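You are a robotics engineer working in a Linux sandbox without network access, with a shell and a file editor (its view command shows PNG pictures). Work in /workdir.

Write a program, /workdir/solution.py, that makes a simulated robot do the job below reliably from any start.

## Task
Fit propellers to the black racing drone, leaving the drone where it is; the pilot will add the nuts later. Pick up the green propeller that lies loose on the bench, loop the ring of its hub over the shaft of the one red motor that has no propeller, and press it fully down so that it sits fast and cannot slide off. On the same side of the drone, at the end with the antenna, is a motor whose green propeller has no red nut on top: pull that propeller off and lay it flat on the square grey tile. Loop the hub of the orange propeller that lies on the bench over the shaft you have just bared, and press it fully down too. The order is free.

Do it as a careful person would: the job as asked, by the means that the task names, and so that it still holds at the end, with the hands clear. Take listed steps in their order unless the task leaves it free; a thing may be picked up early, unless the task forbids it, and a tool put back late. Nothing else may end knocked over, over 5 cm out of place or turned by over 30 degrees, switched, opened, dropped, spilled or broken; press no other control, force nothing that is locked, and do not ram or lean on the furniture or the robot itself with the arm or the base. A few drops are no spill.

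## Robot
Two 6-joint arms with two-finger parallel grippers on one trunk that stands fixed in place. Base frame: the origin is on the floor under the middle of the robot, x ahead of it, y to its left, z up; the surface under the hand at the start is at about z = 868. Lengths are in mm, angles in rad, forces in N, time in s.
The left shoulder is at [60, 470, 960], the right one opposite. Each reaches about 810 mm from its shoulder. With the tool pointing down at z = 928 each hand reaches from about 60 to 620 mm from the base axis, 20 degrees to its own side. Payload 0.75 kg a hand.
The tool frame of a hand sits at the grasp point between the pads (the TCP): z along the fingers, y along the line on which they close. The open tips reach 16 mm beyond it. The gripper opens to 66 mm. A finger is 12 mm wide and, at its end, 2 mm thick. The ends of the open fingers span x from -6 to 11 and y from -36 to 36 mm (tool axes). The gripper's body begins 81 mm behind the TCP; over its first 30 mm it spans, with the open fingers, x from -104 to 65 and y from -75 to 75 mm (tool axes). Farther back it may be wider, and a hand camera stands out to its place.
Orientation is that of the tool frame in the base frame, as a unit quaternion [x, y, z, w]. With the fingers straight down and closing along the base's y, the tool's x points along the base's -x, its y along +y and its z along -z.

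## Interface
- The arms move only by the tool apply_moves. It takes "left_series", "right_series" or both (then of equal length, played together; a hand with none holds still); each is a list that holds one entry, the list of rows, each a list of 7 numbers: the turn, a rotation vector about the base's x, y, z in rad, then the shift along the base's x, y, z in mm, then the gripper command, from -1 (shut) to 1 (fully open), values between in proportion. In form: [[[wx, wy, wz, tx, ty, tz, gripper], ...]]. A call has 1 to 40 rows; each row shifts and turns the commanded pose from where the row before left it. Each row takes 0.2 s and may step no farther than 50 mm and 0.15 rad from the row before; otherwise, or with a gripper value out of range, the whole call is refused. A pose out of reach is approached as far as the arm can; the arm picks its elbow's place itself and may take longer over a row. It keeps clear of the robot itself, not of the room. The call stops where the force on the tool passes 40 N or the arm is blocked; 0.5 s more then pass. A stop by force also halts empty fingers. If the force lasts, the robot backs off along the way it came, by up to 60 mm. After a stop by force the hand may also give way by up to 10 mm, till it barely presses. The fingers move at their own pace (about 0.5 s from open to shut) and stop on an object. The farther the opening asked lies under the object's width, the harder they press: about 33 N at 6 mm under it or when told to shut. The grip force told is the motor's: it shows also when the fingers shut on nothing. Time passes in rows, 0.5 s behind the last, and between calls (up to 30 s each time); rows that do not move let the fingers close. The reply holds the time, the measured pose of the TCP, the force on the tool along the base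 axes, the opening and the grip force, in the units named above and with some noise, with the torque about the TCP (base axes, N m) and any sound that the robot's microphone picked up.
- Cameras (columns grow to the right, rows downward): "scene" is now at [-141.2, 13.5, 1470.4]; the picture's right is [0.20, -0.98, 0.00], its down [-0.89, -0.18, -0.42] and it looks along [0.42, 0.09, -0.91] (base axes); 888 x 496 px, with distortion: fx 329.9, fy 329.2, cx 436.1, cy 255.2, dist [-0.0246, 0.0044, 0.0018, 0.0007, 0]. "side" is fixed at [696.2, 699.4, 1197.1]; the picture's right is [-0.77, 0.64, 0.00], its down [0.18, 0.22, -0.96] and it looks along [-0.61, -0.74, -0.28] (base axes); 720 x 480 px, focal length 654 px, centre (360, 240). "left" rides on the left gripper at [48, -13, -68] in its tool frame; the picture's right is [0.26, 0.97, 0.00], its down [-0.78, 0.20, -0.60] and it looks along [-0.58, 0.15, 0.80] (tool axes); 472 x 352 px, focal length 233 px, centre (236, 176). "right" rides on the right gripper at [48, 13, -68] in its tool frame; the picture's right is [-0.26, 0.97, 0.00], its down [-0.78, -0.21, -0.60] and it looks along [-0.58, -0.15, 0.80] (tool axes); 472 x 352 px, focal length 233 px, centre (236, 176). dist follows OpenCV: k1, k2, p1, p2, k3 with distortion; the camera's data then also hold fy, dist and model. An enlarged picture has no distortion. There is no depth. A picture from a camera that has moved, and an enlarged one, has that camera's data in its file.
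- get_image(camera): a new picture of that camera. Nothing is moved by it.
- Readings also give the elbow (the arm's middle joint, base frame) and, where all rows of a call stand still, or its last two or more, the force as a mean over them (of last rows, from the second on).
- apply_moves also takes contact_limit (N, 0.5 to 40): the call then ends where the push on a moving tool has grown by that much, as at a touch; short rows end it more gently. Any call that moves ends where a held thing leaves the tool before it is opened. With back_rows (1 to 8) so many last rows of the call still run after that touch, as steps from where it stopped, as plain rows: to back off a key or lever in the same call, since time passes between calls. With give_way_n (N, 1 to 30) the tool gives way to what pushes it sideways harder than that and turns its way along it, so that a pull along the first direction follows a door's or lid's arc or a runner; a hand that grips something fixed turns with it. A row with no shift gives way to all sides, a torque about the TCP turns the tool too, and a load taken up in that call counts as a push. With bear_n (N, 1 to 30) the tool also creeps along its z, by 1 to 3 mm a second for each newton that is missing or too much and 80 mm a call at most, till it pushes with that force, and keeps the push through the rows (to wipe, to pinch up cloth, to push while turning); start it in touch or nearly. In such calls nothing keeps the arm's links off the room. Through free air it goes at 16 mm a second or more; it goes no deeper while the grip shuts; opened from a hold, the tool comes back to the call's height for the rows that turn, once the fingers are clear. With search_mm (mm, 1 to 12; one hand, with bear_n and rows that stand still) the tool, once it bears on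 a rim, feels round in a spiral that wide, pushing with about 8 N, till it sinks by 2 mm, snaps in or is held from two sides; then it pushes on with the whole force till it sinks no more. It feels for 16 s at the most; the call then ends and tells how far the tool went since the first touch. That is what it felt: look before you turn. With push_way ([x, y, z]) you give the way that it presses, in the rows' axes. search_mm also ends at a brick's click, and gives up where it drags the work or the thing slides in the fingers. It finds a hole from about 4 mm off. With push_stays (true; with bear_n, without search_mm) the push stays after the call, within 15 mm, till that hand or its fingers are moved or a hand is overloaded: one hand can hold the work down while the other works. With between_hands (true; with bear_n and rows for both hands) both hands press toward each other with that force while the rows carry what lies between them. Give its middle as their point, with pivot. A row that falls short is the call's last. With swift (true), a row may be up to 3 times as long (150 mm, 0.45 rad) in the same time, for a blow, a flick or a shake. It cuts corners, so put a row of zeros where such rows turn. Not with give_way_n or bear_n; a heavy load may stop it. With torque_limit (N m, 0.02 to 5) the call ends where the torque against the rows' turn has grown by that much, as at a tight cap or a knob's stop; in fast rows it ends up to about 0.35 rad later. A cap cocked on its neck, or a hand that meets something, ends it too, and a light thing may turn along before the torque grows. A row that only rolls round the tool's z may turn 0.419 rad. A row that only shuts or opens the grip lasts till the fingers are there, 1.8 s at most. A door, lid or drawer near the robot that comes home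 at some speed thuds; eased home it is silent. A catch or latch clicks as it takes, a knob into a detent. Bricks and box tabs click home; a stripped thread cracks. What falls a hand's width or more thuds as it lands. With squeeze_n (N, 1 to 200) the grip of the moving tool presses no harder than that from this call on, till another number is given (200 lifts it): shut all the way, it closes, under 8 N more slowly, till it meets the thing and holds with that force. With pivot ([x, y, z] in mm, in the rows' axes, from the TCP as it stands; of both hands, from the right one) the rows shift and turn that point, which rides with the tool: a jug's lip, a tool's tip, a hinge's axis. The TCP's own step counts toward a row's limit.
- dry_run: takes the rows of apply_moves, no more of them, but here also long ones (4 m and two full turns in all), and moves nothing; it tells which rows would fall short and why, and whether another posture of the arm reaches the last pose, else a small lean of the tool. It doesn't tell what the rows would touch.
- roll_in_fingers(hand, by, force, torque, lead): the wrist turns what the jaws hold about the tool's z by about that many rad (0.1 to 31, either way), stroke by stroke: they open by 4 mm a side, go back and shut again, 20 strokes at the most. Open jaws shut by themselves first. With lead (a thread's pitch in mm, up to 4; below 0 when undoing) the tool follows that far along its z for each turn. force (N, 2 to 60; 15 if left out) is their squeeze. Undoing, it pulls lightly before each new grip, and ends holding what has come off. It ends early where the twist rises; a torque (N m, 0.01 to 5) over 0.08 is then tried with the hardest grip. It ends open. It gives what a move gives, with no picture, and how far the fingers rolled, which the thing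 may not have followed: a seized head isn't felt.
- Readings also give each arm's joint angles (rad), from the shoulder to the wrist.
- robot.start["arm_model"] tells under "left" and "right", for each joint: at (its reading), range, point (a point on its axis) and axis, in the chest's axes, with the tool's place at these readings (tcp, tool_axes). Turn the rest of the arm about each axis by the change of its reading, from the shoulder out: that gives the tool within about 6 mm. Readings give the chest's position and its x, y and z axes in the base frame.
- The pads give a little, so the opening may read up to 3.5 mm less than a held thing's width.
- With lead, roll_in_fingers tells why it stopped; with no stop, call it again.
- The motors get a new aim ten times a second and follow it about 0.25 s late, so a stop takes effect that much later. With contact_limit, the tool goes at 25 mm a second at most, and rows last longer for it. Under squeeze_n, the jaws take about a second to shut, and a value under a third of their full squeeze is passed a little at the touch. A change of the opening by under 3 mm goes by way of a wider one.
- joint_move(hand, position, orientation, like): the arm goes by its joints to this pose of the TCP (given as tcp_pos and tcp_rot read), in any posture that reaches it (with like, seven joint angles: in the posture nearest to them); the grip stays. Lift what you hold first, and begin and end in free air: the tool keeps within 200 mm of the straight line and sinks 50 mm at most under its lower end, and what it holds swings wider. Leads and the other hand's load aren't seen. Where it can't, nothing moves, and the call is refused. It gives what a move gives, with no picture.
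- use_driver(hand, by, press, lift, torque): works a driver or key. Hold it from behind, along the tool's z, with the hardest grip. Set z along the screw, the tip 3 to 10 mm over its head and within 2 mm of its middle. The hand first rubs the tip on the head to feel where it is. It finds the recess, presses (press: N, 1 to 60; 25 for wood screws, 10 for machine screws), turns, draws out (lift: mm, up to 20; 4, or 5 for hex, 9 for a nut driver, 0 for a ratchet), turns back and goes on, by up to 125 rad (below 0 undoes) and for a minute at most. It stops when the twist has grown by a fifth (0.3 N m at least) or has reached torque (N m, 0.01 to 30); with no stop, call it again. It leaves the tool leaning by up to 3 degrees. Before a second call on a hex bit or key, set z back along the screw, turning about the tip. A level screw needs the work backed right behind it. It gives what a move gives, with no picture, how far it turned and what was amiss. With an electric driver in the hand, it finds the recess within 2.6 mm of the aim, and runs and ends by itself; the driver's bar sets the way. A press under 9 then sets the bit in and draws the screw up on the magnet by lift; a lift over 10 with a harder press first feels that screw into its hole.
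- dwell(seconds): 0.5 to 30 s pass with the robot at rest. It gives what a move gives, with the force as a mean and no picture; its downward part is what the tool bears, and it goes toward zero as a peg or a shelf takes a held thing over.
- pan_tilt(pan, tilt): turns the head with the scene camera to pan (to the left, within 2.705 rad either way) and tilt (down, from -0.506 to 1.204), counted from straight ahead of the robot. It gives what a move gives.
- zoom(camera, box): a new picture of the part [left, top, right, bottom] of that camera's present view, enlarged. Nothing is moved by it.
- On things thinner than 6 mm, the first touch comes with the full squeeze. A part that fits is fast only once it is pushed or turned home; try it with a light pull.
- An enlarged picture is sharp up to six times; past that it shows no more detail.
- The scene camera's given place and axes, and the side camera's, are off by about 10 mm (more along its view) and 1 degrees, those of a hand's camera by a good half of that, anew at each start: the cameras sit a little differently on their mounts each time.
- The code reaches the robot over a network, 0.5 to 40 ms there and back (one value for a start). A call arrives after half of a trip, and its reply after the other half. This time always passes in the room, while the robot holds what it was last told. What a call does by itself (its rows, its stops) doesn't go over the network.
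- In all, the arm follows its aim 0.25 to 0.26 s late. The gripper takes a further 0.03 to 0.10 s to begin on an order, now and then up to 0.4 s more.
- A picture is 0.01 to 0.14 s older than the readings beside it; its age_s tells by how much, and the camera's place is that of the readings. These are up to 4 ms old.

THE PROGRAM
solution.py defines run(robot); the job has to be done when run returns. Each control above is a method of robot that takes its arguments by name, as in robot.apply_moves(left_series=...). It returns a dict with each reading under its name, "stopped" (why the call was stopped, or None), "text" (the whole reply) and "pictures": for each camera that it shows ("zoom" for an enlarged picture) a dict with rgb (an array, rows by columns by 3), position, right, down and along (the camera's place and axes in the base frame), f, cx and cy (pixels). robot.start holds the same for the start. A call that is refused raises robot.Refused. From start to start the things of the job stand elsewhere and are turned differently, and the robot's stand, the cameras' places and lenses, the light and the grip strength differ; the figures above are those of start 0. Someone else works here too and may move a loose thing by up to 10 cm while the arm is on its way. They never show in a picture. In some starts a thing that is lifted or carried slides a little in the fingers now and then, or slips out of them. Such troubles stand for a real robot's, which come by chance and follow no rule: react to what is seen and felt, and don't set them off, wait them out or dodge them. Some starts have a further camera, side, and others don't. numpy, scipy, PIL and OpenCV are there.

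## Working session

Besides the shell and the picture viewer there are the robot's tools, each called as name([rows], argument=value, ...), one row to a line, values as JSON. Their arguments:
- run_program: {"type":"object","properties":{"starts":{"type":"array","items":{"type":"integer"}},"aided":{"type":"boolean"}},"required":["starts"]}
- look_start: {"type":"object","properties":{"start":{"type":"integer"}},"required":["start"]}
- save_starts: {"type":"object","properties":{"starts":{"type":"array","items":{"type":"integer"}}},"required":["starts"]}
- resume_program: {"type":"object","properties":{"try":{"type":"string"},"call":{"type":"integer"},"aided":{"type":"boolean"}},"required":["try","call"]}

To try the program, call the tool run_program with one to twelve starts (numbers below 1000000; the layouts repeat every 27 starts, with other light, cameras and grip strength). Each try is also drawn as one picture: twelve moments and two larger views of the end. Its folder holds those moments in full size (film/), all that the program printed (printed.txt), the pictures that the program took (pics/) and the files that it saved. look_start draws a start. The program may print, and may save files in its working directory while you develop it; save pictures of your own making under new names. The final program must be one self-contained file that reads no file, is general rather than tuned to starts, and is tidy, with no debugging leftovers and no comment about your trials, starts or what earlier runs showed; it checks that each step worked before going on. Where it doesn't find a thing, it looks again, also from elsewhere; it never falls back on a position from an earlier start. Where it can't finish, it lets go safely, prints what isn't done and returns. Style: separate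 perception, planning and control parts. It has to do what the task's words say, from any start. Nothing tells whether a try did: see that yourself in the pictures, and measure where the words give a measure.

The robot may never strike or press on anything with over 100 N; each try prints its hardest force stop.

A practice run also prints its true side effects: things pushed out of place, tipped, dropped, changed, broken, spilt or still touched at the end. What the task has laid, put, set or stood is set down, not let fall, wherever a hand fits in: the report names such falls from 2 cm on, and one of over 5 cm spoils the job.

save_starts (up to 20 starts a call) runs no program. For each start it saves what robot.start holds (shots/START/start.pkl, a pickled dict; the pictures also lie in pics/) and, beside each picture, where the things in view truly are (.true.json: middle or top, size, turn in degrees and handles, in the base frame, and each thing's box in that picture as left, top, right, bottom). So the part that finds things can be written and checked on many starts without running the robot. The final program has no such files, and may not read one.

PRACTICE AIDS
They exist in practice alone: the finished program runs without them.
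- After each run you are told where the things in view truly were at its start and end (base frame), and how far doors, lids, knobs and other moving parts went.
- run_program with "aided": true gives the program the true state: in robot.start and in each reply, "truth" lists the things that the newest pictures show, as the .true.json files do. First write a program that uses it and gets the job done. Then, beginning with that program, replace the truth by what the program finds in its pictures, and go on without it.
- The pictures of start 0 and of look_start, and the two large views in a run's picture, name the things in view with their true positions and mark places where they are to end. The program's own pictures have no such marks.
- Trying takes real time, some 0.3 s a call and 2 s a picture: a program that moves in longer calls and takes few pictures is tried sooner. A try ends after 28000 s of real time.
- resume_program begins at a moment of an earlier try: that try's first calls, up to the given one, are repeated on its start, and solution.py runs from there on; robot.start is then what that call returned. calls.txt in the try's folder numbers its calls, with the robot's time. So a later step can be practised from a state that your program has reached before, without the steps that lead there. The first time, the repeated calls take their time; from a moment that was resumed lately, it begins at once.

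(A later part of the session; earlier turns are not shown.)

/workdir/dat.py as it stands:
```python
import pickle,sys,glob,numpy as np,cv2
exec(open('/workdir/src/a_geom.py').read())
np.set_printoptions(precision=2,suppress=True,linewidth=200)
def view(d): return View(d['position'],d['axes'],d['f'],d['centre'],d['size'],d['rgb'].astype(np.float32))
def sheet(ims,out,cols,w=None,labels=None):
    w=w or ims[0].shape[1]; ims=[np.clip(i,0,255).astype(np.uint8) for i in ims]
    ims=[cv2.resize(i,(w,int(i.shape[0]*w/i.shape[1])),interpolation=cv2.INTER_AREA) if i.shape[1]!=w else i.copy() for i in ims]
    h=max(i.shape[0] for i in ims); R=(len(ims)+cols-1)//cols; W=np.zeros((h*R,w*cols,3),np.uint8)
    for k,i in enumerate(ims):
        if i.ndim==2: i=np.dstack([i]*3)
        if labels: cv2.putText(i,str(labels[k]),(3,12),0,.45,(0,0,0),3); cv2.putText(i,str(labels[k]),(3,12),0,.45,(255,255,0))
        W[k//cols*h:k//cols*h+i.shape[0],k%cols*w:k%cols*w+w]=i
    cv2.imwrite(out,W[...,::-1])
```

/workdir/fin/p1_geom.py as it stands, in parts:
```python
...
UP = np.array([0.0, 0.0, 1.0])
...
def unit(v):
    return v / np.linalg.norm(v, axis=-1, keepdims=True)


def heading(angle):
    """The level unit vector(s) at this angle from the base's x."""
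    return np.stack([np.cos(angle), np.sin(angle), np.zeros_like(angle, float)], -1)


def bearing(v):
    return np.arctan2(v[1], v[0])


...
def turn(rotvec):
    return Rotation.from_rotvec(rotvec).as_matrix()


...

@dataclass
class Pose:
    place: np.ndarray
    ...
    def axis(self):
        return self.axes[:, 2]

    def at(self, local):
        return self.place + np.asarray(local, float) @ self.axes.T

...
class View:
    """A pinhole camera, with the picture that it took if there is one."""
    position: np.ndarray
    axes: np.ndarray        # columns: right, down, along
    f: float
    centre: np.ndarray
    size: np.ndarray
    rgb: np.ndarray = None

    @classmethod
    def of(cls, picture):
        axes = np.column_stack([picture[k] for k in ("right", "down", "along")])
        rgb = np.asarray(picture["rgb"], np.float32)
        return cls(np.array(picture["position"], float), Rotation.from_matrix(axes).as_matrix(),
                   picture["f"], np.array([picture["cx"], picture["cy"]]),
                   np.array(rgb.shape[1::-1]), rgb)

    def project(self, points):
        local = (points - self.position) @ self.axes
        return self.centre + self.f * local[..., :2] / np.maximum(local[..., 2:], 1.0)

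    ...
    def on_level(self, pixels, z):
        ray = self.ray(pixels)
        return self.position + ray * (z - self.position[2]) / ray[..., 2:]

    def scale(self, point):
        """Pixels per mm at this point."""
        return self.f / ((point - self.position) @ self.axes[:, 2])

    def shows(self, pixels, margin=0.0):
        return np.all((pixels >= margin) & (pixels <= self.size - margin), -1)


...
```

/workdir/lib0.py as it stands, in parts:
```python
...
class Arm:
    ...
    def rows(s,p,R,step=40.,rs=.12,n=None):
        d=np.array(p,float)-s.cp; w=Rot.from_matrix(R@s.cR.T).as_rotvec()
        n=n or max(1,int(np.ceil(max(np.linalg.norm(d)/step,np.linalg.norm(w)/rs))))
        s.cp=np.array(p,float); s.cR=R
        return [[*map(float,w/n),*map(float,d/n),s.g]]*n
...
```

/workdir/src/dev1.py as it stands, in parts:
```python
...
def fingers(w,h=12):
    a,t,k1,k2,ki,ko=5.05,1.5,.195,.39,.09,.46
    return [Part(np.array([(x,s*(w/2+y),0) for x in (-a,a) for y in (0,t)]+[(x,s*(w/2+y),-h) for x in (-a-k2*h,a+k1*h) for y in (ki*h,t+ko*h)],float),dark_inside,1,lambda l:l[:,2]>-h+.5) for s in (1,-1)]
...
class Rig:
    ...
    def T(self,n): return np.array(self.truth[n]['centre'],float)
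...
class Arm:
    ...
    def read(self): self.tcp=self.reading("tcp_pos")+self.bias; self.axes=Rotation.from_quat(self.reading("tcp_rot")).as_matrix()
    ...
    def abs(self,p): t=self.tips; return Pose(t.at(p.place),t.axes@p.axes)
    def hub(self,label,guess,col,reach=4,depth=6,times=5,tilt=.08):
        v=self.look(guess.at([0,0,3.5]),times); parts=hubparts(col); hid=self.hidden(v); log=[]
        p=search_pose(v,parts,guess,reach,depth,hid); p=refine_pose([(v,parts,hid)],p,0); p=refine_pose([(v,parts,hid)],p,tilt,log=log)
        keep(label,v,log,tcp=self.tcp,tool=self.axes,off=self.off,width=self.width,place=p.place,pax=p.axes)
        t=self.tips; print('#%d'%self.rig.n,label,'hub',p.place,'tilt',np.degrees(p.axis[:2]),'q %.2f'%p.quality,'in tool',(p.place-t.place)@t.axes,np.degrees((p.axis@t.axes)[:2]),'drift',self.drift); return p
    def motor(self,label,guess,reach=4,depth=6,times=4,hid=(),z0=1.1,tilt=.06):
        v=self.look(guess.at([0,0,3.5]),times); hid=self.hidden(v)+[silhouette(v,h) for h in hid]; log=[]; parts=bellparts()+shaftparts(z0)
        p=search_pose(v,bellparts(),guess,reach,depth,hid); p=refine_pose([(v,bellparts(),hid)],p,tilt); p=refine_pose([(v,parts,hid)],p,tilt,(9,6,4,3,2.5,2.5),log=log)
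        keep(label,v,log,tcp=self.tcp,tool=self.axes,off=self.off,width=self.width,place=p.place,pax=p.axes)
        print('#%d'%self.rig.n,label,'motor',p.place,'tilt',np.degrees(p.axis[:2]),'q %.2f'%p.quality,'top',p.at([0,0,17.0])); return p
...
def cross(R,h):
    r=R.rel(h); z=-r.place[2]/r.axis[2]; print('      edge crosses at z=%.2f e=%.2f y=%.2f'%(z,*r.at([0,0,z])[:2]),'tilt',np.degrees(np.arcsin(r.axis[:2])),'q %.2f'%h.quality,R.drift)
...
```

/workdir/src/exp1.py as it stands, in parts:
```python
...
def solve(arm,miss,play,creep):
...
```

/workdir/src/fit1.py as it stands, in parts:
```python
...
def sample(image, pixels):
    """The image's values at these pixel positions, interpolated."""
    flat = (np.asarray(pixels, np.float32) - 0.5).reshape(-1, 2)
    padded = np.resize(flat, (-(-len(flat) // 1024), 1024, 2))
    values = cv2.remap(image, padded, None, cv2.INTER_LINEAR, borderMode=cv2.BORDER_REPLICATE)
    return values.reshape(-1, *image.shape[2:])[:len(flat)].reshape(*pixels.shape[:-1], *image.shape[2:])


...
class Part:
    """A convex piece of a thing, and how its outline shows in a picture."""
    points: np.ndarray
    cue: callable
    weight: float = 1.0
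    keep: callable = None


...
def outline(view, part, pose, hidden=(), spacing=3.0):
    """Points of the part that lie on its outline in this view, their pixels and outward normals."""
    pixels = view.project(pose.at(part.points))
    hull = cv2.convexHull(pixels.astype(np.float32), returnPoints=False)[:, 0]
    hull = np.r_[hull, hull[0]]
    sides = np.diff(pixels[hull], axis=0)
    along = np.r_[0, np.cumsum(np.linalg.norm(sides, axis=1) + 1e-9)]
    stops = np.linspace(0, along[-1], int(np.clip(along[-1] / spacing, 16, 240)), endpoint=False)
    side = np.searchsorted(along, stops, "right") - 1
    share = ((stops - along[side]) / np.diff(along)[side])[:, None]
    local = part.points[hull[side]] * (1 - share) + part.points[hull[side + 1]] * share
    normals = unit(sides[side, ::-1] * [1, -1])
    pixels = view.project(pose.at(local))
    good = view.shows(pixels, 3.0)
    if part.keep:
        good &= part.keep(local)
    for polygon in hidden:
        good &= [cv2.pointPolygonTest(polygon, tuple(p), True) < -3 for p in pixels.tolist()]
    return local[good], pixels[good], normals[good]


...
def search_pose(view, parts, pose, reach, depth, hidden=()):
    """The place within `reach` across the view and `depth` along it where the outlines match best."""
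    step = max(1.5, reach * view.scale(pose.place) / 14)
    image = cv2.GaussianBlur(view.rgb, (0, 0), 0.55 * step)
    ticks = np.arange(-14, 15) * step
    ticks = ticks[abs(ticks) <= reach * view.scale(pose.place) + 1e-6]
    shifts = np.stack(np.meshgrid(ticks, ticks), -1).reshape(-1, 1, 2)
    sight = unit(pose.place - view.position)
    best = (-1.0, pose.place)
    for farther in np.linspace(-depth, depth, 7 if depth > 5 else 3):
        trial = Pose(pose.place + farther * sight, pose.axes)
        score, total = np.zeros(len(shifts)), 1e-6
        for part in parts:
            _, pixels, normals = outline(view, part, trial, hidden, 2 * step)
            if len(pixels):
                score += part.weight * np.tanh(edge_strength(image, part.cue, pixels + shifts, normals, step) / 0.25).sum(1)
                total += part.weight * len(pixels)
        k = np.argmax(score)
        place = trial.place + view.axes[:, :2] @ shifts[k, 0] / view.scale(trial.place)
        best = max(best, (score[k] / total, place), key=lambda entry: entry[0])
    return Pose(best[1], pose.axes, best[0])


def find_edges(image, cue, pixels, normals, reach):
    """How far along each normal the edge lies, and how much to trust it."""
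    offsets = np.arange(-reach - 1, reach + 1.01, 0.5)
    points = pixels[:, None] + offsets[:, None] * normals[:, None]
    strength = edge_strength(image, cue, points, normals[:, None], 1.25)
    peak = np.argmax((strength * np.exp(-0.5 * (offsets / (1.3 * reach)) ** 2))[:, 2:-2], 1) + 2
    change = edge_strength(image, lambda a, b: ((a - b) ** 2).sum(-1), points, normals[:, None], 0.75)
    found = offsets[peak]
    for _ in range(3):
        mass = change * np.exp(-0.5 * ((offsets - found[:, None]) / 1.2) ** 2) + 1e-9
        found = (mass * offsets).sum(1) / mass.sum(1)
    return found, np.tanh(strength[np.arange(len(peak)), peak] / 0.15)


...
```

```bash
cd /workdir; cat > fin/p2_things.py <<'EOF'


# ======================================================================
# The things of the job
# ======================================================================

BENCH = 868.0

# A propeller's frame lies in the underside of its hub, with x along a blade.
HUB_RADIUS, HUB_HEIGHT, HUB_CHAMFER, BORE_RADIUS = 6.67, 6.87, 0.3, 2.55
HUB_MIDDLE = np.array([0.0, 0.0, HUB_HEIGHT / 2])
BLADE_SPACING = 2 * np.pi / 3
BLADE_SWEEP = np.radians(7)
# Distance along the blade; offset and height of its leading edge; the same of its trailing edge.
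BLADE = np.array([[5.4, 3.4, 4.7, -4.6, 3.0], [8.8, 3.5, 5.2, -5.7, 2.3], [12.8, 3.5, 6.6, -8.5, 0.8],
                  [16.7, 3.5, 7.7, -11.4, 0.1], [20.6, 3.5, 7.8, -12.4, 0.0], [27.5, 3.3, 8.2, -12.5, 0.4],
                  [35.3, 2.7, 8.2, -11.4, 2.2], [43.2, 2.1, 8.1, -10.7, 3.6], [51.0, 0.9, 8.0, -10.5, 4.5],
                  [56.9, -0.8, 7.9, -10.8, 5.2], [60.8, -3.9, 7.6, -11.2, 5.9]])

# A motor's frame lies in the upper rim of its bell.
RIM_LEVEL = BENCH + 27.7
SHAFT_TOP = np.array([0.0, 0.0, 17.0])
SEAT = np.array([0.0, 0.0, 1.2])
SHAFT_RING = (1.15, 2.05)
MOTOR_SPACING = 165.0
ANTENNA_LEVEL = BENCH + 104.0

# The tile's frame lies in the middle of its top.
TILE_SIDE, TILE_THICKNESS = 130.0, 7.0

# A hand's frame has the tool's axes and lies between the very ends of the fingers.
FINGERTIPS = np.array([0.0, 0.0, 16.0])
FULL_OPENING = 66.0


def chroma(rgb):
    rgb = np.asarray(rgb, np.float32)
    return (rgb + 6.0) / (rgb.sum(-1, keepdims=True) + 18.0)


def ramp(value, low, high):
    return np.clip((value - low) / (high - low), 0, 1)


def greenness(rgb):
    return ramp(chroma(rgb)[..., 1], 0.355, 0.39)


def deep_greenness(rgb):
    colour = chroma(rgb)
    return ramp(colour[..., 1] - colour[..., 0], 0.14, 0.26) * greenness(rgb)


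def orangeness(rgb):
    colour = chroma(rgb)
    return ramp(colour[..., 0], 0.44, 0.5) * ramp(colour[..., 1] - colour[..., 2], 0.08, 0.14)


def redness(rgb):
    colour = chroma(rgb)
    return ramp(colour[..., 0] - colour[..., 1], 0.12, 0.22) * ramp(colour[..., 1] - colour[..., 2], 0.08, 0.03)


@dataclass(frozen=True)
class Paint:
    name: str
    hub: tuple
    blade: tuple
    tint: callable


GREEN = Paint("green", (25, 175, 90), (150, 180, 70), greenness)
ORANGE = Paint("orange", (200, 92, 25), (175, 105, 25), orangeness)
MOTOR_RED = (130, 40, 50)


@dataclass
class Propeller(Pose):
    paint: Paint = GREEN
    sense: int = 1          # which of the two mirror images it is


def revolve(*profile):
    """Points on circles about z, one for each (radius, height)."""
    ring = heading(np.linspace(0, 2 * np.pi, 72, endpoint=False))
    return np.vstack([radius * ring + height * UP for radius, height in profile])


HUB_BODY = revolve((HUB_RADIUS - HUB_CHAMFER, 0), (HUB_RADIUS, HUB_CHAMFER),
                   (HUB_RADIUS, HUB_HEIGHT - HUB_CHAMFER), (HUB_RADIUS - HUB_CHAMFER, HUB_HEIGHT))
BELL_BODY = revolve((13.09, 0), (13.68, -1.47), (13.68, -14.46))
SHAFT_BODY = revolve((2.44, 1.07), (2.44, 15.05), (2.0, SHAFT_TOP[2]))


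def blade_edges(along, sense, inset=0.0):
    """Points on both edges of the blade that lies along x, `inset` inside them."""
    lead, lead_z, trail, trail_z = (np.interp(along, BLADE[:, 0], BLADE[:, k]) for k in range(1, 5))
    chord = lead - trail
    return np.vstack([np.column_stack([along, sense * (trail + chord * share), trail_z + (lead_z - trail_z) * share])
                      for share in (1 - inset / chord, inset / chord)])


def propeller_bodies(propeller):
    """Convex pieces that make up the propeller."""
    pieces = [blade_edges(along, propeller.sense) for along in (BLADE[:4, 0], BLADE[3:, 0])]
    blades = [piece @ turn(UP * k * BLADE_SPACING).T for k in range(3) for piece in pieces]
    return [propeller.at(points) for points in [HUB_BODY, *blades]]


def finger_bodies(width, length):
    """The last `length` of both fingers at this opening, in the hand's frame."""
    end = [(x, y, 0) for x in (-5.05, 5.05) for y in (0, 1.5)]
    root = [(x, y, -length) for x in (-5.05 - 0.39 * length, 5.05 + 0.195 * length)
            for y in (0.09 * length, 1.5 + 0.46 * length)]
    finger = np.array(end + root) + [0, width / 2, 0]
    return [finger, finger * [1, -1, 1]]
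EOF
cat > fin/p3_fit.py <<'EOF'


# ======================================================================
# Perception: fitting outlines
# ======================================================================

def sample(image, pixels):
    """The image's values at these pixel positions, interpolated."""
    flat = (np.asarray(pixels, np.float32) - 0.5).reshape(-1, 2)
    padded = np.resize(flat, (-(-len(flat) // 1024), 1024, 2))
    values = cv2.remap(image, padded, None, cv2.INTER_LINEAR, borderMode=cv2.BORDER_REPLICATE)
    return values.reshape(-1, *image.shape[2:])[:len(flat)].reshape(*pixels.shape[:-1], *image.shape[2:])


def blur(image, sigma):
    return cv2.GaussianBlur(image, (0, 0), float(sigma))


def any_edge(inside, outside):
    return np.linalg.norm(inside - outside, axis=-1) / ((inside + outside).mean(-1) + 60.0)


def faint_edge(inside, outside):
    return 5.0 * any_edge(inside, outside)


def dark_inside(inside, outside):
    return 1.7 * np.maximum((outside - inside).mean(-1), 0) / ((inside + outside).mean(-1) + 30.0)


def coloured_inside(colour):
    def cue(inside, outside):
        inner, outer = (np.linalg.norm(chroma(side) - chroma(colour), axis=-1) for side in (inside, outside))
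        return 3.0 * np.maximum(outer - inner, 0)
    return cue


@dataclass
class Part:
    """A convex piece of a thing, and how its outline shows in a picture."""
    points: np.ndarray
    cue: callable
    weight: float = 1.0
    above: float = -np.inf      # only the outline above this height is a real one


def outline(view, part, pose, spacing=3.0):
    """Points of the part that lie on its outline in this view, their pixels and outward normals."""
    pixels = view.project(pose.at(part.points))
    hull = cv2.convexHull(pixels.astype(np.float32), returnPoints=False)[:, 0]
    hull = np.r_[hull, hull[0]]
    sides = np.diff(pixels[hull], axis=0) + 1e-9
    along = np.r_[0, np.cumsum(np.linalg.norm(sides, axis=1))]
    stops = np.linspace(0, along[-1], int(np.clip(along[-1] / spacing, 16, 240)), endpoint=False)
    side = np.searchsorted(along, stops, "right") - 1
    share = ((stops - along[side]) / np.diff(along)[side])[:, None]
    local = part.points[hull[side]] * (1 - share) + part.points[hull[side + 1]] * share
    normals = unit(sides[side, ::-1] * [1, -1])
    pixels = view.project(pose.at(local))
    good = view.shows(pixels) & (local[:, 2] > part.above)
    return local[good], pixels[good], normals[good]


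def edge_strength(image, cue, pixels, normals, gap):
    return cue(sample(image, pixels - gap * normals), sample(image, pixels + gap * normals))


def search_pose(view, parts, pose, reach, depth):
    """The place within `reach` across the view and `depth` along it where the outlines match best."""
    span = reach * view.scale(pose.place)
    step = max(1.5, span / 14)
    image = blur(view.rgb, 0.55 * step)
    ticks = np.arange(-14, 15) * step
    ticks = ticks[abs(ticks) <= abs(span) + 1e-6]
    shifts = np.stack(np.meshgrid(ticks, ticks), -1).reshape(-1, 1, 2)
    sight = unit(pose.place - view.position)
    found = []
    for farther in np.linspace(-depth, depth, 7 if depth > 5 else 3):
        trial = replace(pose, place=pose.place + farther * sight)
        score, total = np.zeros(len(shifts)), 1e-6
        for part in parts:
            _, pixels, normals = outline(view, part, trial, 2 * step)
            if len(pixels):
                strength = edge_strength(image, part.cue, pixels + shifts, normals, step)
                score += part.weight * np.tanh(strength / 0.25).sum(1)
                total += part.weight * len(pixels)
        best = np.argmax(score)
        place = trial.place + view.axes[:, :2] @ shifts[best, 0] / view.scale(trial.place)
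        found.append(replace(pose, place=place, quality=score[best] / total))
    return best_of(found)


def find_edges(image, cue, pixels, normals, reach):
    """How far along each normal the edge lies, and how much to trust it."""
    offsets = np.arange(-reach - 1, reach + 1.01, 0.5)
    points = pixels[:, None] + offsets[:, None] * normals[:, None]
    strength = edge_strength(image, cue, points, normals[:, None], 1.25)
    peak = np.argmax((strength * np.exp(-0.5 * (offsets / (1.3 * reach)) ** 2))[:, 2:-2], 1) + 2
    change = edge_strength(image, lambda a, b: ((a - b) ** 2).sum(-1), points, normals[:, None], 0.75)
    found = offsets[peak]
    for _ in range(3):
        mass = change * np.exp(-0.5 * ((offsets - found[:, None]) / 1.2) ** 2) + 1e-9
        found = (mass * offsets).sum(1) / mass.sum(1)
    return found, np.tanh(strength[np.arange(len(peak)), peak] / 0.15)


def edge_equations(view, image, part, pose, reach):
    """For each outline point: how it moves with the pose, its miss, its trust and its weight."""
    local, pixels, normals = outline(view, part, pose)
    if not len(local):
        return np.zeros((0, 9))
    arms = local @ pose.axes.T
    motions = [*np.eye(3), *(np.cross(axis, arms) * 0.01 for axis in pose.axes.T)]
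    moves = [((view.project(pose.place + arms + 0.1 * motion) - pixels) * normals).sum(1) * 10 for motion in motions]
    return np.column_stack([*moves, *find_edges(image, part.cue, pixels, normals, reach),
                            np.full(len(local), part.weight)])


def refine_pose(sights, pose, tilt=0.0, spin=0.0, reaches=(6, 4, 3, 2.5, 2.5, 2.5)):
    """Moves the pose until its outlines lie on the edges; `tilt` and `spin` are how unsure its axes are."""
    images = [blur(view.rgb, 0.8) for view, _ in sights]
    stiffness = np.diag([0.02] * 3 + [8e-4 / max(unsure, 1e-5) ** 2 for unsure in (tilt, tilt, spin)])
    turned = np.zeros(3)
    for reach in reaches:
        table = np.vstack([edge_equations(view, image, part, pose, reach)
                           for (view, parts), image in zip(sights, images) for part in parts])
        if len(table) < 20:
            return replace(pose, quality=0.0)
        rows, (misses, trust, weights) = table[:, :6], table[:, 6:].T
        step = np.zeros(6)
        for _ in range(8):
            weight = weights * trust / (1 + ((misses - rows @ step) / (0.25 * reach)) ** 2) ** 2
            step = np.linalg.solve(rows.T @ (rows * weight[:, None]) + stiffness,
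                                   rows.T @ (weight * misses) - stiffness @ np.r_[0, 0, 0, turned])
        turned += step[3:]
        pose = replace(pose, place=pose.place + step[:3], axes=pose.axes @ turn(step[3:] * 0.01),
                       quality=np.average(trust * (abs(misses - rows @ step) < 1.0), weights=weights))
    return pose


def hub_parts(paint):
    return [Part(HUB_BODY, coloured_inside(paint.hub)),
            Part(HUB_BODY[HUB_BODY[:, 2] > HUB_MIDDLE[2]], any_edge, 0.4),
            Part(revolve((BORE_RADIUS, HUB_HEIGHT)), any_edge, 0.7)]


BELL_PARTS = [Part(BELL_BODY, coloured_inside(MOTOR_RED)),
              Part(revolve((11.24, 0)), dark_inside, 0.7),
              Part(revolve((13.09, 0)), any_edge, 0.3)]
SHAFT_PARTS = [Part(SHAFT_BODY, any_edge), Part(revolve((1.12, SHAFT_TOP[2])), dark_inside, 2.0)]
TILE_PARTS = [Part(np.array([(x, y, 0.0) for x in (-1, 1) for y in (-1, 1)]) * TILE_SIDE / 2, faint_edge)]


def fit_hub(view, guess, reach, depth, tilt):
    parts = hub_parts(guess.paint)
    pose = refine_pose([(view, parts)], search_pose(view, parts, guess, reach, depth))
    return refine_pose([(view, parts)], pose, tilt)


def fit_bell(view, guess, reach, depth, tilt):
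    return refine_pose([(view, BELL_PARTS)], search_pose(view, BELL_PARTS, guess, reach, depth), tilt)


def fit_motor(view, guess, reach, depth, tilt):
    bell = fit_bell(view, guess, reach, depth, tilt)
    return refine_pose([(view, BELL_PARTS + SHAFT_PARTS)], bell, tilt, reaches=(9, 6, 4, 3, 2.5, 2.5))


def fit_fingers(wide, wide_width, near, near_width):
    """Where the fingertips are, from a view of the open and one of the nearly shut fingers."""
    sights = [(view, [Part(body, dark_inside, above=-11.5) for body in finger_bodies(width, 12)])
              for view, width in ((wide, wide_width), (near, near_width))]
    pose = search_pose(*sights[0], Pose(np.zeros(3), np.eye(3)), 13, 15)
    pose = refine_pose(sights[:1], search_pose(*sights[0], pose, 3, 3), reaches=(8, 6, 4, 3))
    return refine_pose(sights, search_pose(*sights[1], pose, 1.5, 0), reaches=(6, 4, 3, 3))


def fit_blades(view, hub):
    """The propeller with this hub, turned so that its blades lie on those in the view."""
    colours = chroma(blur(view.rgb, 0.5 * view.scale(hub.place)))
    likeness = -np.linalg.norm(colours - chroma(hub.paint.blade), axis=-1)
    angles = np.radians(np.arange(0, 360, 0.5))
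    turns = turn(angles[:, None] * UP)
    found = []
    for sense in (1, -1):
        inner, outer = (view.project(hub.at(blade_edges(np.arange(10, 58, 1.5), sense, inset) @ turns.swapaxes(1, 2)))
                        for inset in (1.2, -1.2))
        seen = view.shows(inner) & view.shows(outer)
        votes = np.tanh((sample(likeness, inner) - sample(likeness, outer)) / 0.05) * seen
        score = votes.sum(1).reshape(3, -1).sum(0) / (seen.sum(1).reshape(3, -1).sum(0) + 10)
        score = ndimage.gaussian_filter1d(score, 2, mode="wrap")
        found.append(replace(hub, axes=hub.axes @ turns[score.argmax()], sense=sense, quality=score.max()))
    return best_of(found)


def fit_shaft_top(view, motor, reach=2.5):
    """The motor shifted so that its shaft ends in the bright ring seen, which also shows through a hub."""
    grey = blur(view.rgb.mean(-1), 1.0)
    top = motor.at(SHAFT_TOP)
    ticks = np.arange(-reach, reach + 0.01, 0.05)
    shifts = np.stack(np.meshgrid(ticks, ticks), -1) @ motor.axes[:, :2].T
    ring = heading(np.linspace(0, 2 * np.pi, 40, endpoint=False)) @ motor.axes.T
    middles = view.project(top + shifts)[:, :, None] - view.project(top)

    def brightening(radius):
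        inner, outer = (sample(grey, middles + view.project(top + (radius + side) * ring)) for side in (-0.17, 0.17))
        return np.tanh((outer - inner) / 12).mean(-1)

    score = ndimage.gaussian_filter(brightening(SHAFT_RING[0]) - brightening(SHAFT_RING[1]), 1.5) / 2
    best = np.unravel_index(score.argmax(), score.shape)
    return replace(motor, place=motor.place + shifts[best], quality=score[best])
EOF
cat > fin/p4_spot.py <<'EOF'


# ======================================================================
# Perception: spotting things in a wide view
# ======================================================================

WORKSPACE = np.array([[80.0, -680.0], [760.0, 680.0]])


class PlanView:
    """What a view shows of one level, redrawn as seen from straight above."""
    STEP = 2.0

    def __init__(self, view, level):
        corners = view.on_level(np.array([(0, 0), (0, 1), (1, 0), (1, 1)]) * view.size, level)[:, :2]
        low, high = np.clip([corners.min(0), corners.max(0)], *WORKSPACE)
        ticks = [np.arange(a, b + 20, self.STEP) for a, b in zip(low, high)]
        self.points = np.stack(np.meshgrid(*ticks, [level], indexing="ij"), -1)[:, :, 0]
        pixels = view.project(self.points)
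        self.seen = view.shows(pixels).astype(np.float32)
        self.rgb = sample(blur(view.rgb, 0.4 * self.STEP * view.scale(self.points.mean((0, 1)))), pixels)

    def tinted(self, tint):
        return tint(self.rgb) * self.seen

    def peaks(self, score, least, apart):
        """The cells where the score has a peak, the highest first."""
        score, found = score.copy(), []
        while score.max() > least:
            cell = np.unravel_index(score.argmax(), score.shape)
            found.append(cell)
            score[np.linalg.norm(self.points - self.points[cell], axis=-1) < apart] = -np.inf
        return found


def spot_patches(view, level, tint, radius, least):
    """Places where a disc of this radius is filled to at least this share with the tint."""
    plan = PlanView(view, level)
    share = blur(plan.tinted(tint), 0.6 * radius / plan.STEP)
    return [Pose(plan.points[cell], np.eye(3), share[cell]) for cell in plan.peaks(share, least, 3 * radius)]


def spot_propellers(view, level, paint):
    """Three-bladed shapes of this paint, taking the undersides of their hubs to be on this level."""
    plan = PlanView(view, level + HUB_MIDDLE[2])
    tinted = plan.tinted(paint.tint)
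    core = blur(tinted, 1.5)
    cells = np.argwhere(core > 0.4)
    if not len(cells):
        return []
    angles = np.radians(np.arange(0, 360, 5))
    spokes = heading(angles)[:, None, 1::-1] * np.arange(11, 52, 5)[:, None] / plan.STEP
    pixels = cells[:, None, None, ::-1] + 0.5 + spokes
    filled = (sample(tinted, pixels).sum(2) + 0.3) / (sample(plan.seen, pixels).sum(2) + 1)
    blades = ndimage.maximum_filter1d(filled, 3, mode="wrap").reshape(len(cells), 3, -1)
    gaps = np.roll(ndimage.uniform_filter1d(filled, 9, mode="wrap"), 12, 1).reshape(len(cells), 3, -1)
    match = (blades.min(1) + blades.mean(1)) / 2 - 2 * gaps.mean(1)
    score = np.zeros_like(core)
    score[tuple(cells.T)] = match.max(1)
    score = blur(score, 1.0)
    return [Propeller(plan.points[cell] - HUB_MIDDLE, np.eye(3), score[cell], paint)
            for cell in plan.peaks(score, 0.3, 35)]


def spot_tile(view, levels):
    """The plain grey square of the tile's size that stands out best on any of these levels."""
    return best_of(square_in(PlanView(view, level), angle) for level in levels
                   for angle in np.radians(np.arange(0, 90, 3)))


def square_in(plan, angle):
    """The best plain grey square with its sides at this angle."""
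    half, length = round(TILE_SIDE / 2 / plan.STEP), 13
    size = int(np.hypot(*plan.seen.shape))
    warp = cv2.getRotationMatrix2D(((plan.seen.shape[1] - 1) / 2, (plan.seen.shape[0] - 1) / 2), -np.degrees(angle), 1)
    warp[:, 2] += (size - np.array(plan.seen.shape[::-1])) / 2
    colourful = ramp(np.abs(chroma(plan.rgb) - 1 / 3).sum(-1), 0.2, 0.3)
    layers = np.dstack([np.log(plan.rgb.mean(-1) + 10), plan.seen, colourful])
    light, seen, colourful = cv2.split(cv2.warpAffine(layers, warp, (size, size)))
    seen = cv2.erode(seen, np.ones((3, 3)))
    sides, clutter = [], colourful
    for across in (0, 1):
        slope = np.gradient(light, axis=across)
        slope = (slope - ndimage.uniform_filter1d(slope, 9, across)) * seen
        clutter = clutter + ramp(abs(slope), 0.01, 0.04)
        line = np.tanh(abs(ndimage.uniform_filter1d(slope, length, 1 - across)) / 0.025)
        line = ndimage.gaussian_filter1d(ndimage.maximum_filter1d(line, 2, across), 0.7, across)
        line = ndimage.uniform_filter1d(line + 0.4 * (1 - seen), 2 * half - length, 1 - across)
        sides += [np.roll(line, shift, across) for shift in (-half, half)]
    clutter = ndimage.uniform_filter(clutter, 2 * half - 14) + 0.3 * ndimage.uniform_filter(1 - seen, 2 * half)
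    score = (np.min(sides, 0) + np.mean(sides, 0)) / 2 - clutter
    row, column = np.unravel_index(score.argmax(), score.shape)
    cell = cv2.invertAffineTransform(warp) @ [column, row, 1]
    return Pose(plan.points[0, 0] + np.r_[cell[::-1], 0] * plan.STEP, turn(UP * angle), score[row, column])


def share_of(view, tint, points):
    """How much of these points shows the tint."""
    pixels = view.project(points)
    seen = view.shows(pixels)
    return float((tint(sample(view.rgb, pixels)) * seen).sum() / (seen.sum() + 1))
EOF
python - <<'EOF'
import re
s=open('/workdir/fin/p1_geom.py').read()
s=s.replace('''@dataclass
class View:''','''def best_of(poses):
    return max(poses, key=lambda pose: pose.quality)


@dataclass
class View:''')
s=s.replace('''    rgb: np.ndarray = None

''','''    rgb: np.ndarray = None
    clear: np.ndarray = None    # the pixels that nothing known is in front of

''')
s=s.replace('''        return cls(np.array(picture["position"], float), Rotation.from_matrix(axes).as_matrix(),
                   picture["f"], np.array([picture["cx"], picture["cy"]]),
                   np.array(rgb.shape[1::-1]), rgb)
''','''        return cls(np.array(picture["position"], float), Rotation.from_matrix(axes).as_matrix(),
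                   picture["f"], np.array([picture["cx"], picture["cy"]]),
                   np.array(rgb.shape[1::-1]), rgb, np.pad(np.ones(np.array(rgb.shape[:2]) - 6, np.uint8), 3))
''')
s=s.replace('''    def shows(self, pixels, margin=0.0):
        return np.all((pixels >= margin) & (pixels <= self.size - margin), -1)
''','''    def shows(self, pixels):
        cells = np.clip(pixels, 0, self.size - 1).astype(int)
        return self.clear[cells[..., 1], cells[..., 0]] > 0

    def behind(self, bodies):
        """This view without what these convex bodies hide."""
        clear = self.clear.copy()
        for points in bodies:
            hull = cv2.convexHull(np.clip(self.project(points), -2e4, 2e4).astype(np.int32))
            cv2.fillConvexPoly(clear, hull, 0)
            cv2.polylines(clear, [hull], True, 0, 6)
        return replace(self, clear=clear)
''')
open('/workdir/fin/p1_geom.py','w').write(s)
EOF
cat > fv.py <<'EOF'
import pickle,sys,glob,json,time,numpy as np,cv2
from dat import sheet
for f in sorted(glob.glob('/workdir/fin/p*.py')): exec(open(f).read())
np.set_printoptions(precision=2,suppress=True,linewidth=200)
def view(d):
    rgb=d['rgb'] if not isinstance(d['rgb'],bytes) else cv2.imdecode(np.frombuffer(d['rgb'],np.uint8),1)
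    clear=d.get('clear'); clear=np.pad(np.ones(np.array(rgb.shape[:2])-6,np.uint8),3) if clear is None else cv2.imdecode(np.frombuffer(clear,np.uint8),0)
    return View(d['position'],d['axes'],d['f'],d['centre'],d['size'],rgb.astype(np.float32),clear)
def load(r): return pickle.load(open(f'/workdir/runs/{r}/data.pkl','rb'))
EOF
cat > t9.py <<'EOF'
from fv import *
ims=[]
for s in range(5,13):
    D=load(f'022_start{s}'); T=pickle.load(open(f'runs/022_start{s}/truth0.pkl','rb')) if s!=11 else None
    print('start',s, T and (T['front left motor'],T['fireproof tile']))
    for k in ('1_overL','2_overR'):
        v=view(D[k]); t=time.time()
        g=spot_propellers(v,885,GREEN); o=spot_propellers(v,868,ORANGE); t1=time.time(); r=spot_patches(v,890,redness,13,.3); a=spot_patches(v,ANTENNA_LEVEL,deep_greenness,12,.4); t2=time.time(); tl=spot_tile(v,[875]); t3=time.time()
        f=lambda L:' '.join('(%.0f,%.0f %.2f)'%(*p.place[:2],p.quality) for p in L)
        print(' ',k,'G',f(g),'O',f(o),'R',f(r),'A',f(a),'T',f([tl]),'%.0f'%np.degrees(bearing(tl.axes[:,0])),'t %.1f %.1f %.1f'%(t1-t,t2-t1,t3-t2))
    v=view(D['1_overL']); ims.append(np.dstack([redness(v.rgb),greenness(v.rgb),orangeness(v.rgb)])*200+v.rgb*.25)
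sheet(ims,'v/tint.jpg',3,620)
EOF
python t9.py
```

```text
start 5 (array([233., 139., 889.]), array([349., 425., 871.]))
  1_overL G (372,27 0.78) (530,171 0.58) O  R (617,160 0.94) (609,120 0.93) (241,148 0.66) (405,300 0.63) (509,166 0.50) (467,518 0.49) (501,498 0.49) (351,32 0.47) (433,538 0.46) A (472,85 0.60) T (374,444 0.66) 0 t 0.1 0.1 1.1
  2_overR G (344,-120 0.80) (372,28 0.79) O (412,-228 0.39) R (610,120 0.93) (352,30 0.48) (636,-584 0.43) (652,-654 0.42) (678,-334 0.30) (608,-382 0.30) A (472,84 0.61) T (658,-178 0.36) 87 t 0.1 0.0 1.2
start 6 (array([283.,  89., 889.]), array([399., 375., 871.]))
  1_overL G (401,-19 0.76) (553,131 0.53) O  R (636,113 0.94) (628,73 0.93) (434,253 0.72) (270,99 0.70) (376,-15 0.61) (530,119 0.54) (544,441 0.42) (498,469 0.41) (464,489 0.34) A (495,37 0.56) T (400,397 0.61) 0 t 0.1 0.1 1.2
  2_overR G (372,-162 0.81) (400,-18 0.76) (554,128 0.42) O (437,-268 0.58) R (637,114 0.94) (629,74 0.93) (271,100 0.70) (377,-16 0.60) (531,118 0.56) (665,-680 0.50) (645,-614 0.41) (615,-476 0.33) (625,-402 0.31) A (496,38 0.55) T (209,-148 0.60) 87 t 0.1 0.1 1.1
start 7 (array([233.,  89., 889.]), array([349., 375., 871.]))
  1_overL G (366,-12 0.77) (522,142 0.57) O  R (613,122 0.96) (607,82 0.95) (395,264 0.75) (229,104 0.67) (343,-10 0.59) (499,130 0.57) (507,456 0.39) (471,476 0.37) (435,494 0.32) (441,40 0.31) A (467,48 0.58) T (354,408 0.76) 3 t 0.1 0.1 1.0
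  2_overR G (344,-162 0.80) (366,-14 0.78) O (416,-268 0.76) R (606,80 0.91) (344,-10 0.59) (622,-420 0.37) (616,-490 0.37) A (467,48 0.59) T (606,-608 0.37) 0 t 0.1 0.0 1.0
start 8 (array([183.,  89., 889.]), array([299., 375., 871.]))
  1_overL G (309,-19 0.79) (463,133 0.60) O  R (554,111 0.95) (546,71 0.92) (340,255 0.63) (176,99 0.62) (288,-15 0.49) (444,121 0.49) (400,477 0.46) (454,447 0.44) (366,497 0.38) A (410,41 0.58) T (305,400 0.79) 0 t 0.1 0.1 1.3
  2_overR G (310,-20 0.79) (288,-166 0.77) (464,132 0.43) O (355,-274 0.59) R (555,114 0.95) (547,74 0.94) (177,98 0.60) (289,-16 0.49) (445,122 0.48) (593,-604 0.46) (625,-384 0.32) (585,-644 0.32) (555,-422 0.31) A (410,40 0.61) T (652,101 0.51) 0 t 0.2 0.1 1.5
start 9 (array([233., 139., 889.]), array([349., 425., 871.]))
  1_overL G (352,-121 0.80) (378,29 0.75) (530,171 0.46) O  R (615,151 0.95) (609,111 0.91) (243,145 0.71) (405,297 0.69) (353,29 0.59) (507,165 0.58) (483,497 0.46) (517,477 0.44) (449,517 0.42) A (474,86 0.58) T (367,438 0.71) 0 t 0.2 0.1 1.9
  2_overR G (352,-122 0.80) (376,28 0.76) (528,178 0.41) O (423,-230 0.66) R (616,154 0.95) (610,114 0.93) (242,146 0.68) (508,166 0.58) (354,30 0.56) (680,-672 0.49) (660,-586 0.49) (624,-386 0.37) (694,-338 0.37) (662,-626 0.37) (696,-378 0.37) (620,-452 0.34) (692,-418 0.32) A (474,86 0.58) T (716,157 0.63) 78 t 0.2 0.1 1.5
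start 10 (array([283.,  89., 889.]), array([399., 375., 871.]))
  1_overL G (413,-28 0.78) (565,120 0.60) O  R (650,103 0.94) (642,63 0.92) (442,241 0.69) (278,91 0.64) (388,-23 0.56) (542,111 0.50) (550,429 0.37) (500,457 0.34) A (506,31 0.57) T (405,381 0.62) 87 t 0.1 0.1 1.3
  2_overR G (385,-172 0.80) (411,-26 0.78) (565,120 0.37) O (455,-276 0.50) R (650,102 0.94) (642,62 0.92) (278,90 0.65) (388,-24 0.56) (542,110 0.49) A (506,30 0.56) T (217,-160 0.55) 87 t 0.1 0.0 1.3
start 11 None
  1_overL G (373,-36 0.78) (529,118 0.63) O  R (620,103 0.95) (612,63 0.94) (402,243 0.66) (236,87 0.64) (350,-31 0.53) (508,107 0.50) (516,433 0.44) (480,453 0.43) (446,473 0.40) (596,27 0.35) A (475,25 0.62) T (365,386 0.72) 3 t 0.1 0.1 1.4
  2_overR G (348,-184 0.80) (372,-34 0.79) O (417,-294 0.53) R (617,84 0.95) (607,46 0.80) (351,-32 0.53) (239,80 0.41) (651,-666 0.40) (623,-476 0.33) (615,-520 0.32) A (474,26 0.62) T (606,-612 0.37) 0 t 0.1 0.1 1.5
start 12 (array([183.,  89., 889.]), array([299., 375., 871.]))
  1_overL G (285,-21 0.78) (433,119 0.57) O  R (518,105 0.94) (510,65 0.93) (318,241 0.67) (162,95 0.64) (264,-19 0.52) (414,111 0.50) (424,423 0.44) (390,443 0.42) (356,465 0.35) A (381,33 0.54) T (284,378 0.84) 0 t 0.1 0.1 1.6
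  2_overR G (285,-22 0.79) (263,-164 0.74) (433,118 0.32) O (326,-268 0.75) R (516,98 0.94) (508,58 0.89) (160,92 0.57) (412,112 0.51) (264,-18 0.50) (556,-680 0.48) (544,-584 0.45) (506,-476 0.33) (578,-390 0.31) (514,-436 0.31) (538,-624 0.31) A (381,33 0.55) T (311,-105 0.34) 72 t 0.2 0.1 1.6
```

```bash
cd /workdir; cat > t9.py <<'EOF'
from fv import *
ims=[]
for s,k in [(6,'1_overL'),(10,'1_overL'),(5,'1_overL'),(6,'2_overR'),(9,'2_overR'),(8,'2_overR')]:
    D=load(f'022_start{s}'); v=view(D[k]); tl=spot_tile(v,[875]); im=np.clip(v.rgb,0,255).astype(np.uint8).copy()
    for p in v.project(tl.at(TILE_PARTS[0].points)): cv2.circle(im,tuple(p.astype(int)),4,(255,0,0),1)
    ims.append(im)
sheet(ims,'v/a.jpg',3,620)
EOF
python t9.py
```

```text
(no output)
```

View /workdir/v/a.jpg

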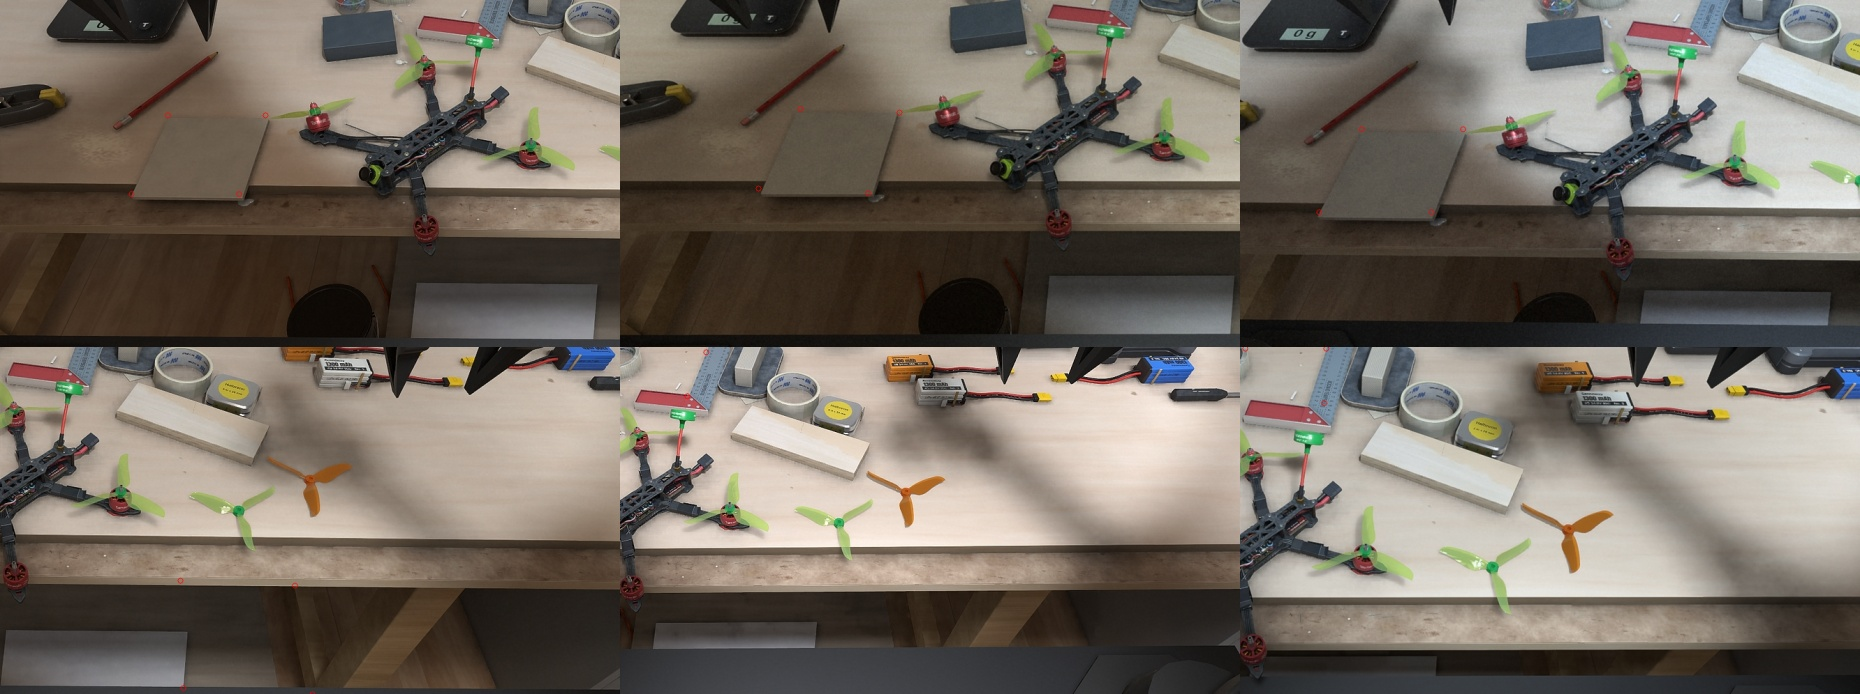

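```bash
cd /workdir; python - <<'EOF'
s=open('fin/p4_spot.py').read()
a=s.index('def spot_tile'); b=s.index('def share_of')
s=s[:a]+'''def spot_tile(view, levels):
    """The plain grey square of the tile's size that stands out best on any of these levels."""
    plans = [PlanView(view, level) for level in levels]
    return best_of(square_in(plan, angle) for plan in plans for angle in np.radians(np.arange(0, 90, 3)))


def square_in(plan, angle):
    """The best plain grey square with its sides at this angle."""
    half, length = round(TILE_SIDE / 2 / plan.STEP), 13
    shape = np.array(plan.seen.shape[::-1])
    size = int(np.hypot(*shape))
    warp = cv2.getRotationMatrix2D(((shape - 1) / 2).tolist(), -np.degrees(angle), 1)
    warp[:, 2] += (size - shape) / 2
    light = np.log(plan.rgb + 8)
    layers = np.dstack([light.mean(-1), 3 * (light[..., 0] - light[..., 2]), plan.seen, dullness(plan.rgb)])
    turned = cv2.warpAffine(layers, warp, (size, size))
    seen = cv2.erode(turned[..., 2], np.ones((3, 3)))
    sides, clutter = [], (1 - turned[..., 3]) * seen
    for across, along in ((0, 1), (1, 0)):
        slope = np.gradient(turned[..., :2], axis=across) * seen[..., None]
        slope = ndimage.uniform_filter1d(slope - ndimage.uniform_filter1d(slope, 9, across), length, along)
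        line = np.tanh((slope ** 2).sum(-1) / 0.025 ** 2) * seen
        clutter = clutter + line
        line = ndimage.gaussian_filter1d(ndimage.maximum_filter1d(line, 3, across), 1.0, across)
        line = ndimage.uniform_filter1d(line + 0.4 * (1 - seen), 2 * half - length, along)
        sides += [np.roll(line, shift, across) for shift in (-half, half)]
    clutter = ndimage.uniform_filter(clutter + 0.3 * (1 - seen), 2 * half - 10)
    score = (np.min(sides, 0) + np.mean(sides, 0)) / 2 - clutter
    row, column = np.unravel_index(score.argmax(), score.shape)
    cell = cv2.invertAffineTransform(warp) @ [column, row, 1]
    return Pose(plan.points[0, 0] + np.r_[cell[::-1], 0] * plan.STEP, turn(UP * angle), score[row, column])


'''+s[b:]
s=s.replace('(blades.min(1) + blades.mean(1)) / 2 - 2','(blades.min(1) + 2 * blades.mean(1)) / 3 - 2')
open('fin/p4_spot.py','w').write(s)
s=open('fin/p2_things.py').read()
s=s.replace('''@dataclass(frozen=True)''','''def dullness(rgb):
    return ramp(np.abs(chroma(rgb) - 1 / 3).sum(-1), 0.3, 0.2)


@dataclass(frozen=True)''')
open('fin/p2_things.py','w').write(s)
EOF
cat > t9.py <<'EOF'
from fv import *
ims=[]
f=lambda L:' '.join('(%.0f,%.0f,%.0f %.2f)'%(*p.place,p.quality) for p in L)
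for s in range(5,13):
    D=load(f'022_start{s}'); out=[]
    for k in ('1_overL','2_overR','8_ltile'):
        if k not in D: continue
        v=view(D[k]); t=time.time()
        if 'ltile' in k:
            v=v.behind([Pose(D[k]['tcp']+D[k]['tool']@FINGERTIPS,D[k]['tool']).at(b) for b in finger_bodies(D[k]['width']-8,75)])
            tl=spot_tile(v,[865,875,885]); r=refine_pose([(v,TILE_PARTS)],tl,.1,.05,(8,6,4,3,3))
            im=(np.clip(v.rgb*1.3,0,255)*(.5+.5*v.clear[...,None])).astype(np.uint8)
            for p in v.project(r.at(TILE_PARTS[0].points)): cv2.circle(im,tuple(p.astype(int)),4,(255,0,0),1)
            ims.append(im); out.append('hand '+f([tl,r])+str(np.degrees(r.axis[:2])))
        else:
            tl=spot_tile(v,[875]); r=refine_pose([(v,TILE_PARTS)],tl,.0,.05,(6,4,3,3)); out.append(f([tl,r])+(f(spot_propellers(v,868,ORANGE))))
    print(s,' | '.join(out),'%.1f'%(time.time()-t))
sheet(ims,'v/a.jpg',4)
EOF
python t9.py
```

```text
5 (371,441,875 0.84) (362,432,887 0.55) | (680,-175,875 0.32) (690,-179,867 0.27)(412,-228,868 0.46) | hand (347,426,875 0.80) (345,427,874 0.88)[-0.01 -0.35] 2.0
6 (396,395,875 0.94) (378,383,892 0.75) | (194,-472,875 0.29) (191,-468,881 0.21)(437,-268,868 0.63) | hand (397,382,865 0.80) (396,383,867 0.85)[-0.29 -1.53] 1.9
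7 (352,406,875 0.80) (335,392,893 0.68) | (604,-614,875 0.39) (608,-615,874 0.19)(416,-268,868 0.78) | hand (346,377,885 0.73) (345,377,880 0.93)[0.98 1.05] 2.2
8 (301,398,875 0.95) (287,386,891 0.60) | (538,-615,875 0.47) (527,-607,885 0.17)(355,-274,868 0.63) | hand (312,378,875 0.83) (308,377,882 0.90)[-2.49 -2.4 ] 1.6
9 (363,436,875 0.95) (367,437,874 0.56) | (721,156,875 0.41) (723,156,871 0.71)(423,-230,868 0.69) | hand (338,419,865 0.74) (336,418,866 0.91)[1.67 1.68] 1.8
10 (403,381,875 0.84) (405,379,876 0.54) | (448,-112,875 0.27) (436,-109,884 0.41)(455,-276,868 0.56) | hand (390,362,875 0.55) (388,361,867 0.92)[0.68 2.74] 2.0
11 (362,386,875 0.92) (347,373,892 0.66) | (604,-644,875 0.35) (596,-636,884 0.23)(417,-294,868 0.58) 1.4
12 (280,378,875 0.95) (282,382,869 0.81) | (495,-606,875 0.35) (495,-604,876 0.24)(326,-268,868 0.77) | hand (302,373,865 0.81) (301,372,864 0.90)[-1.11 -0.63] 2.0
```

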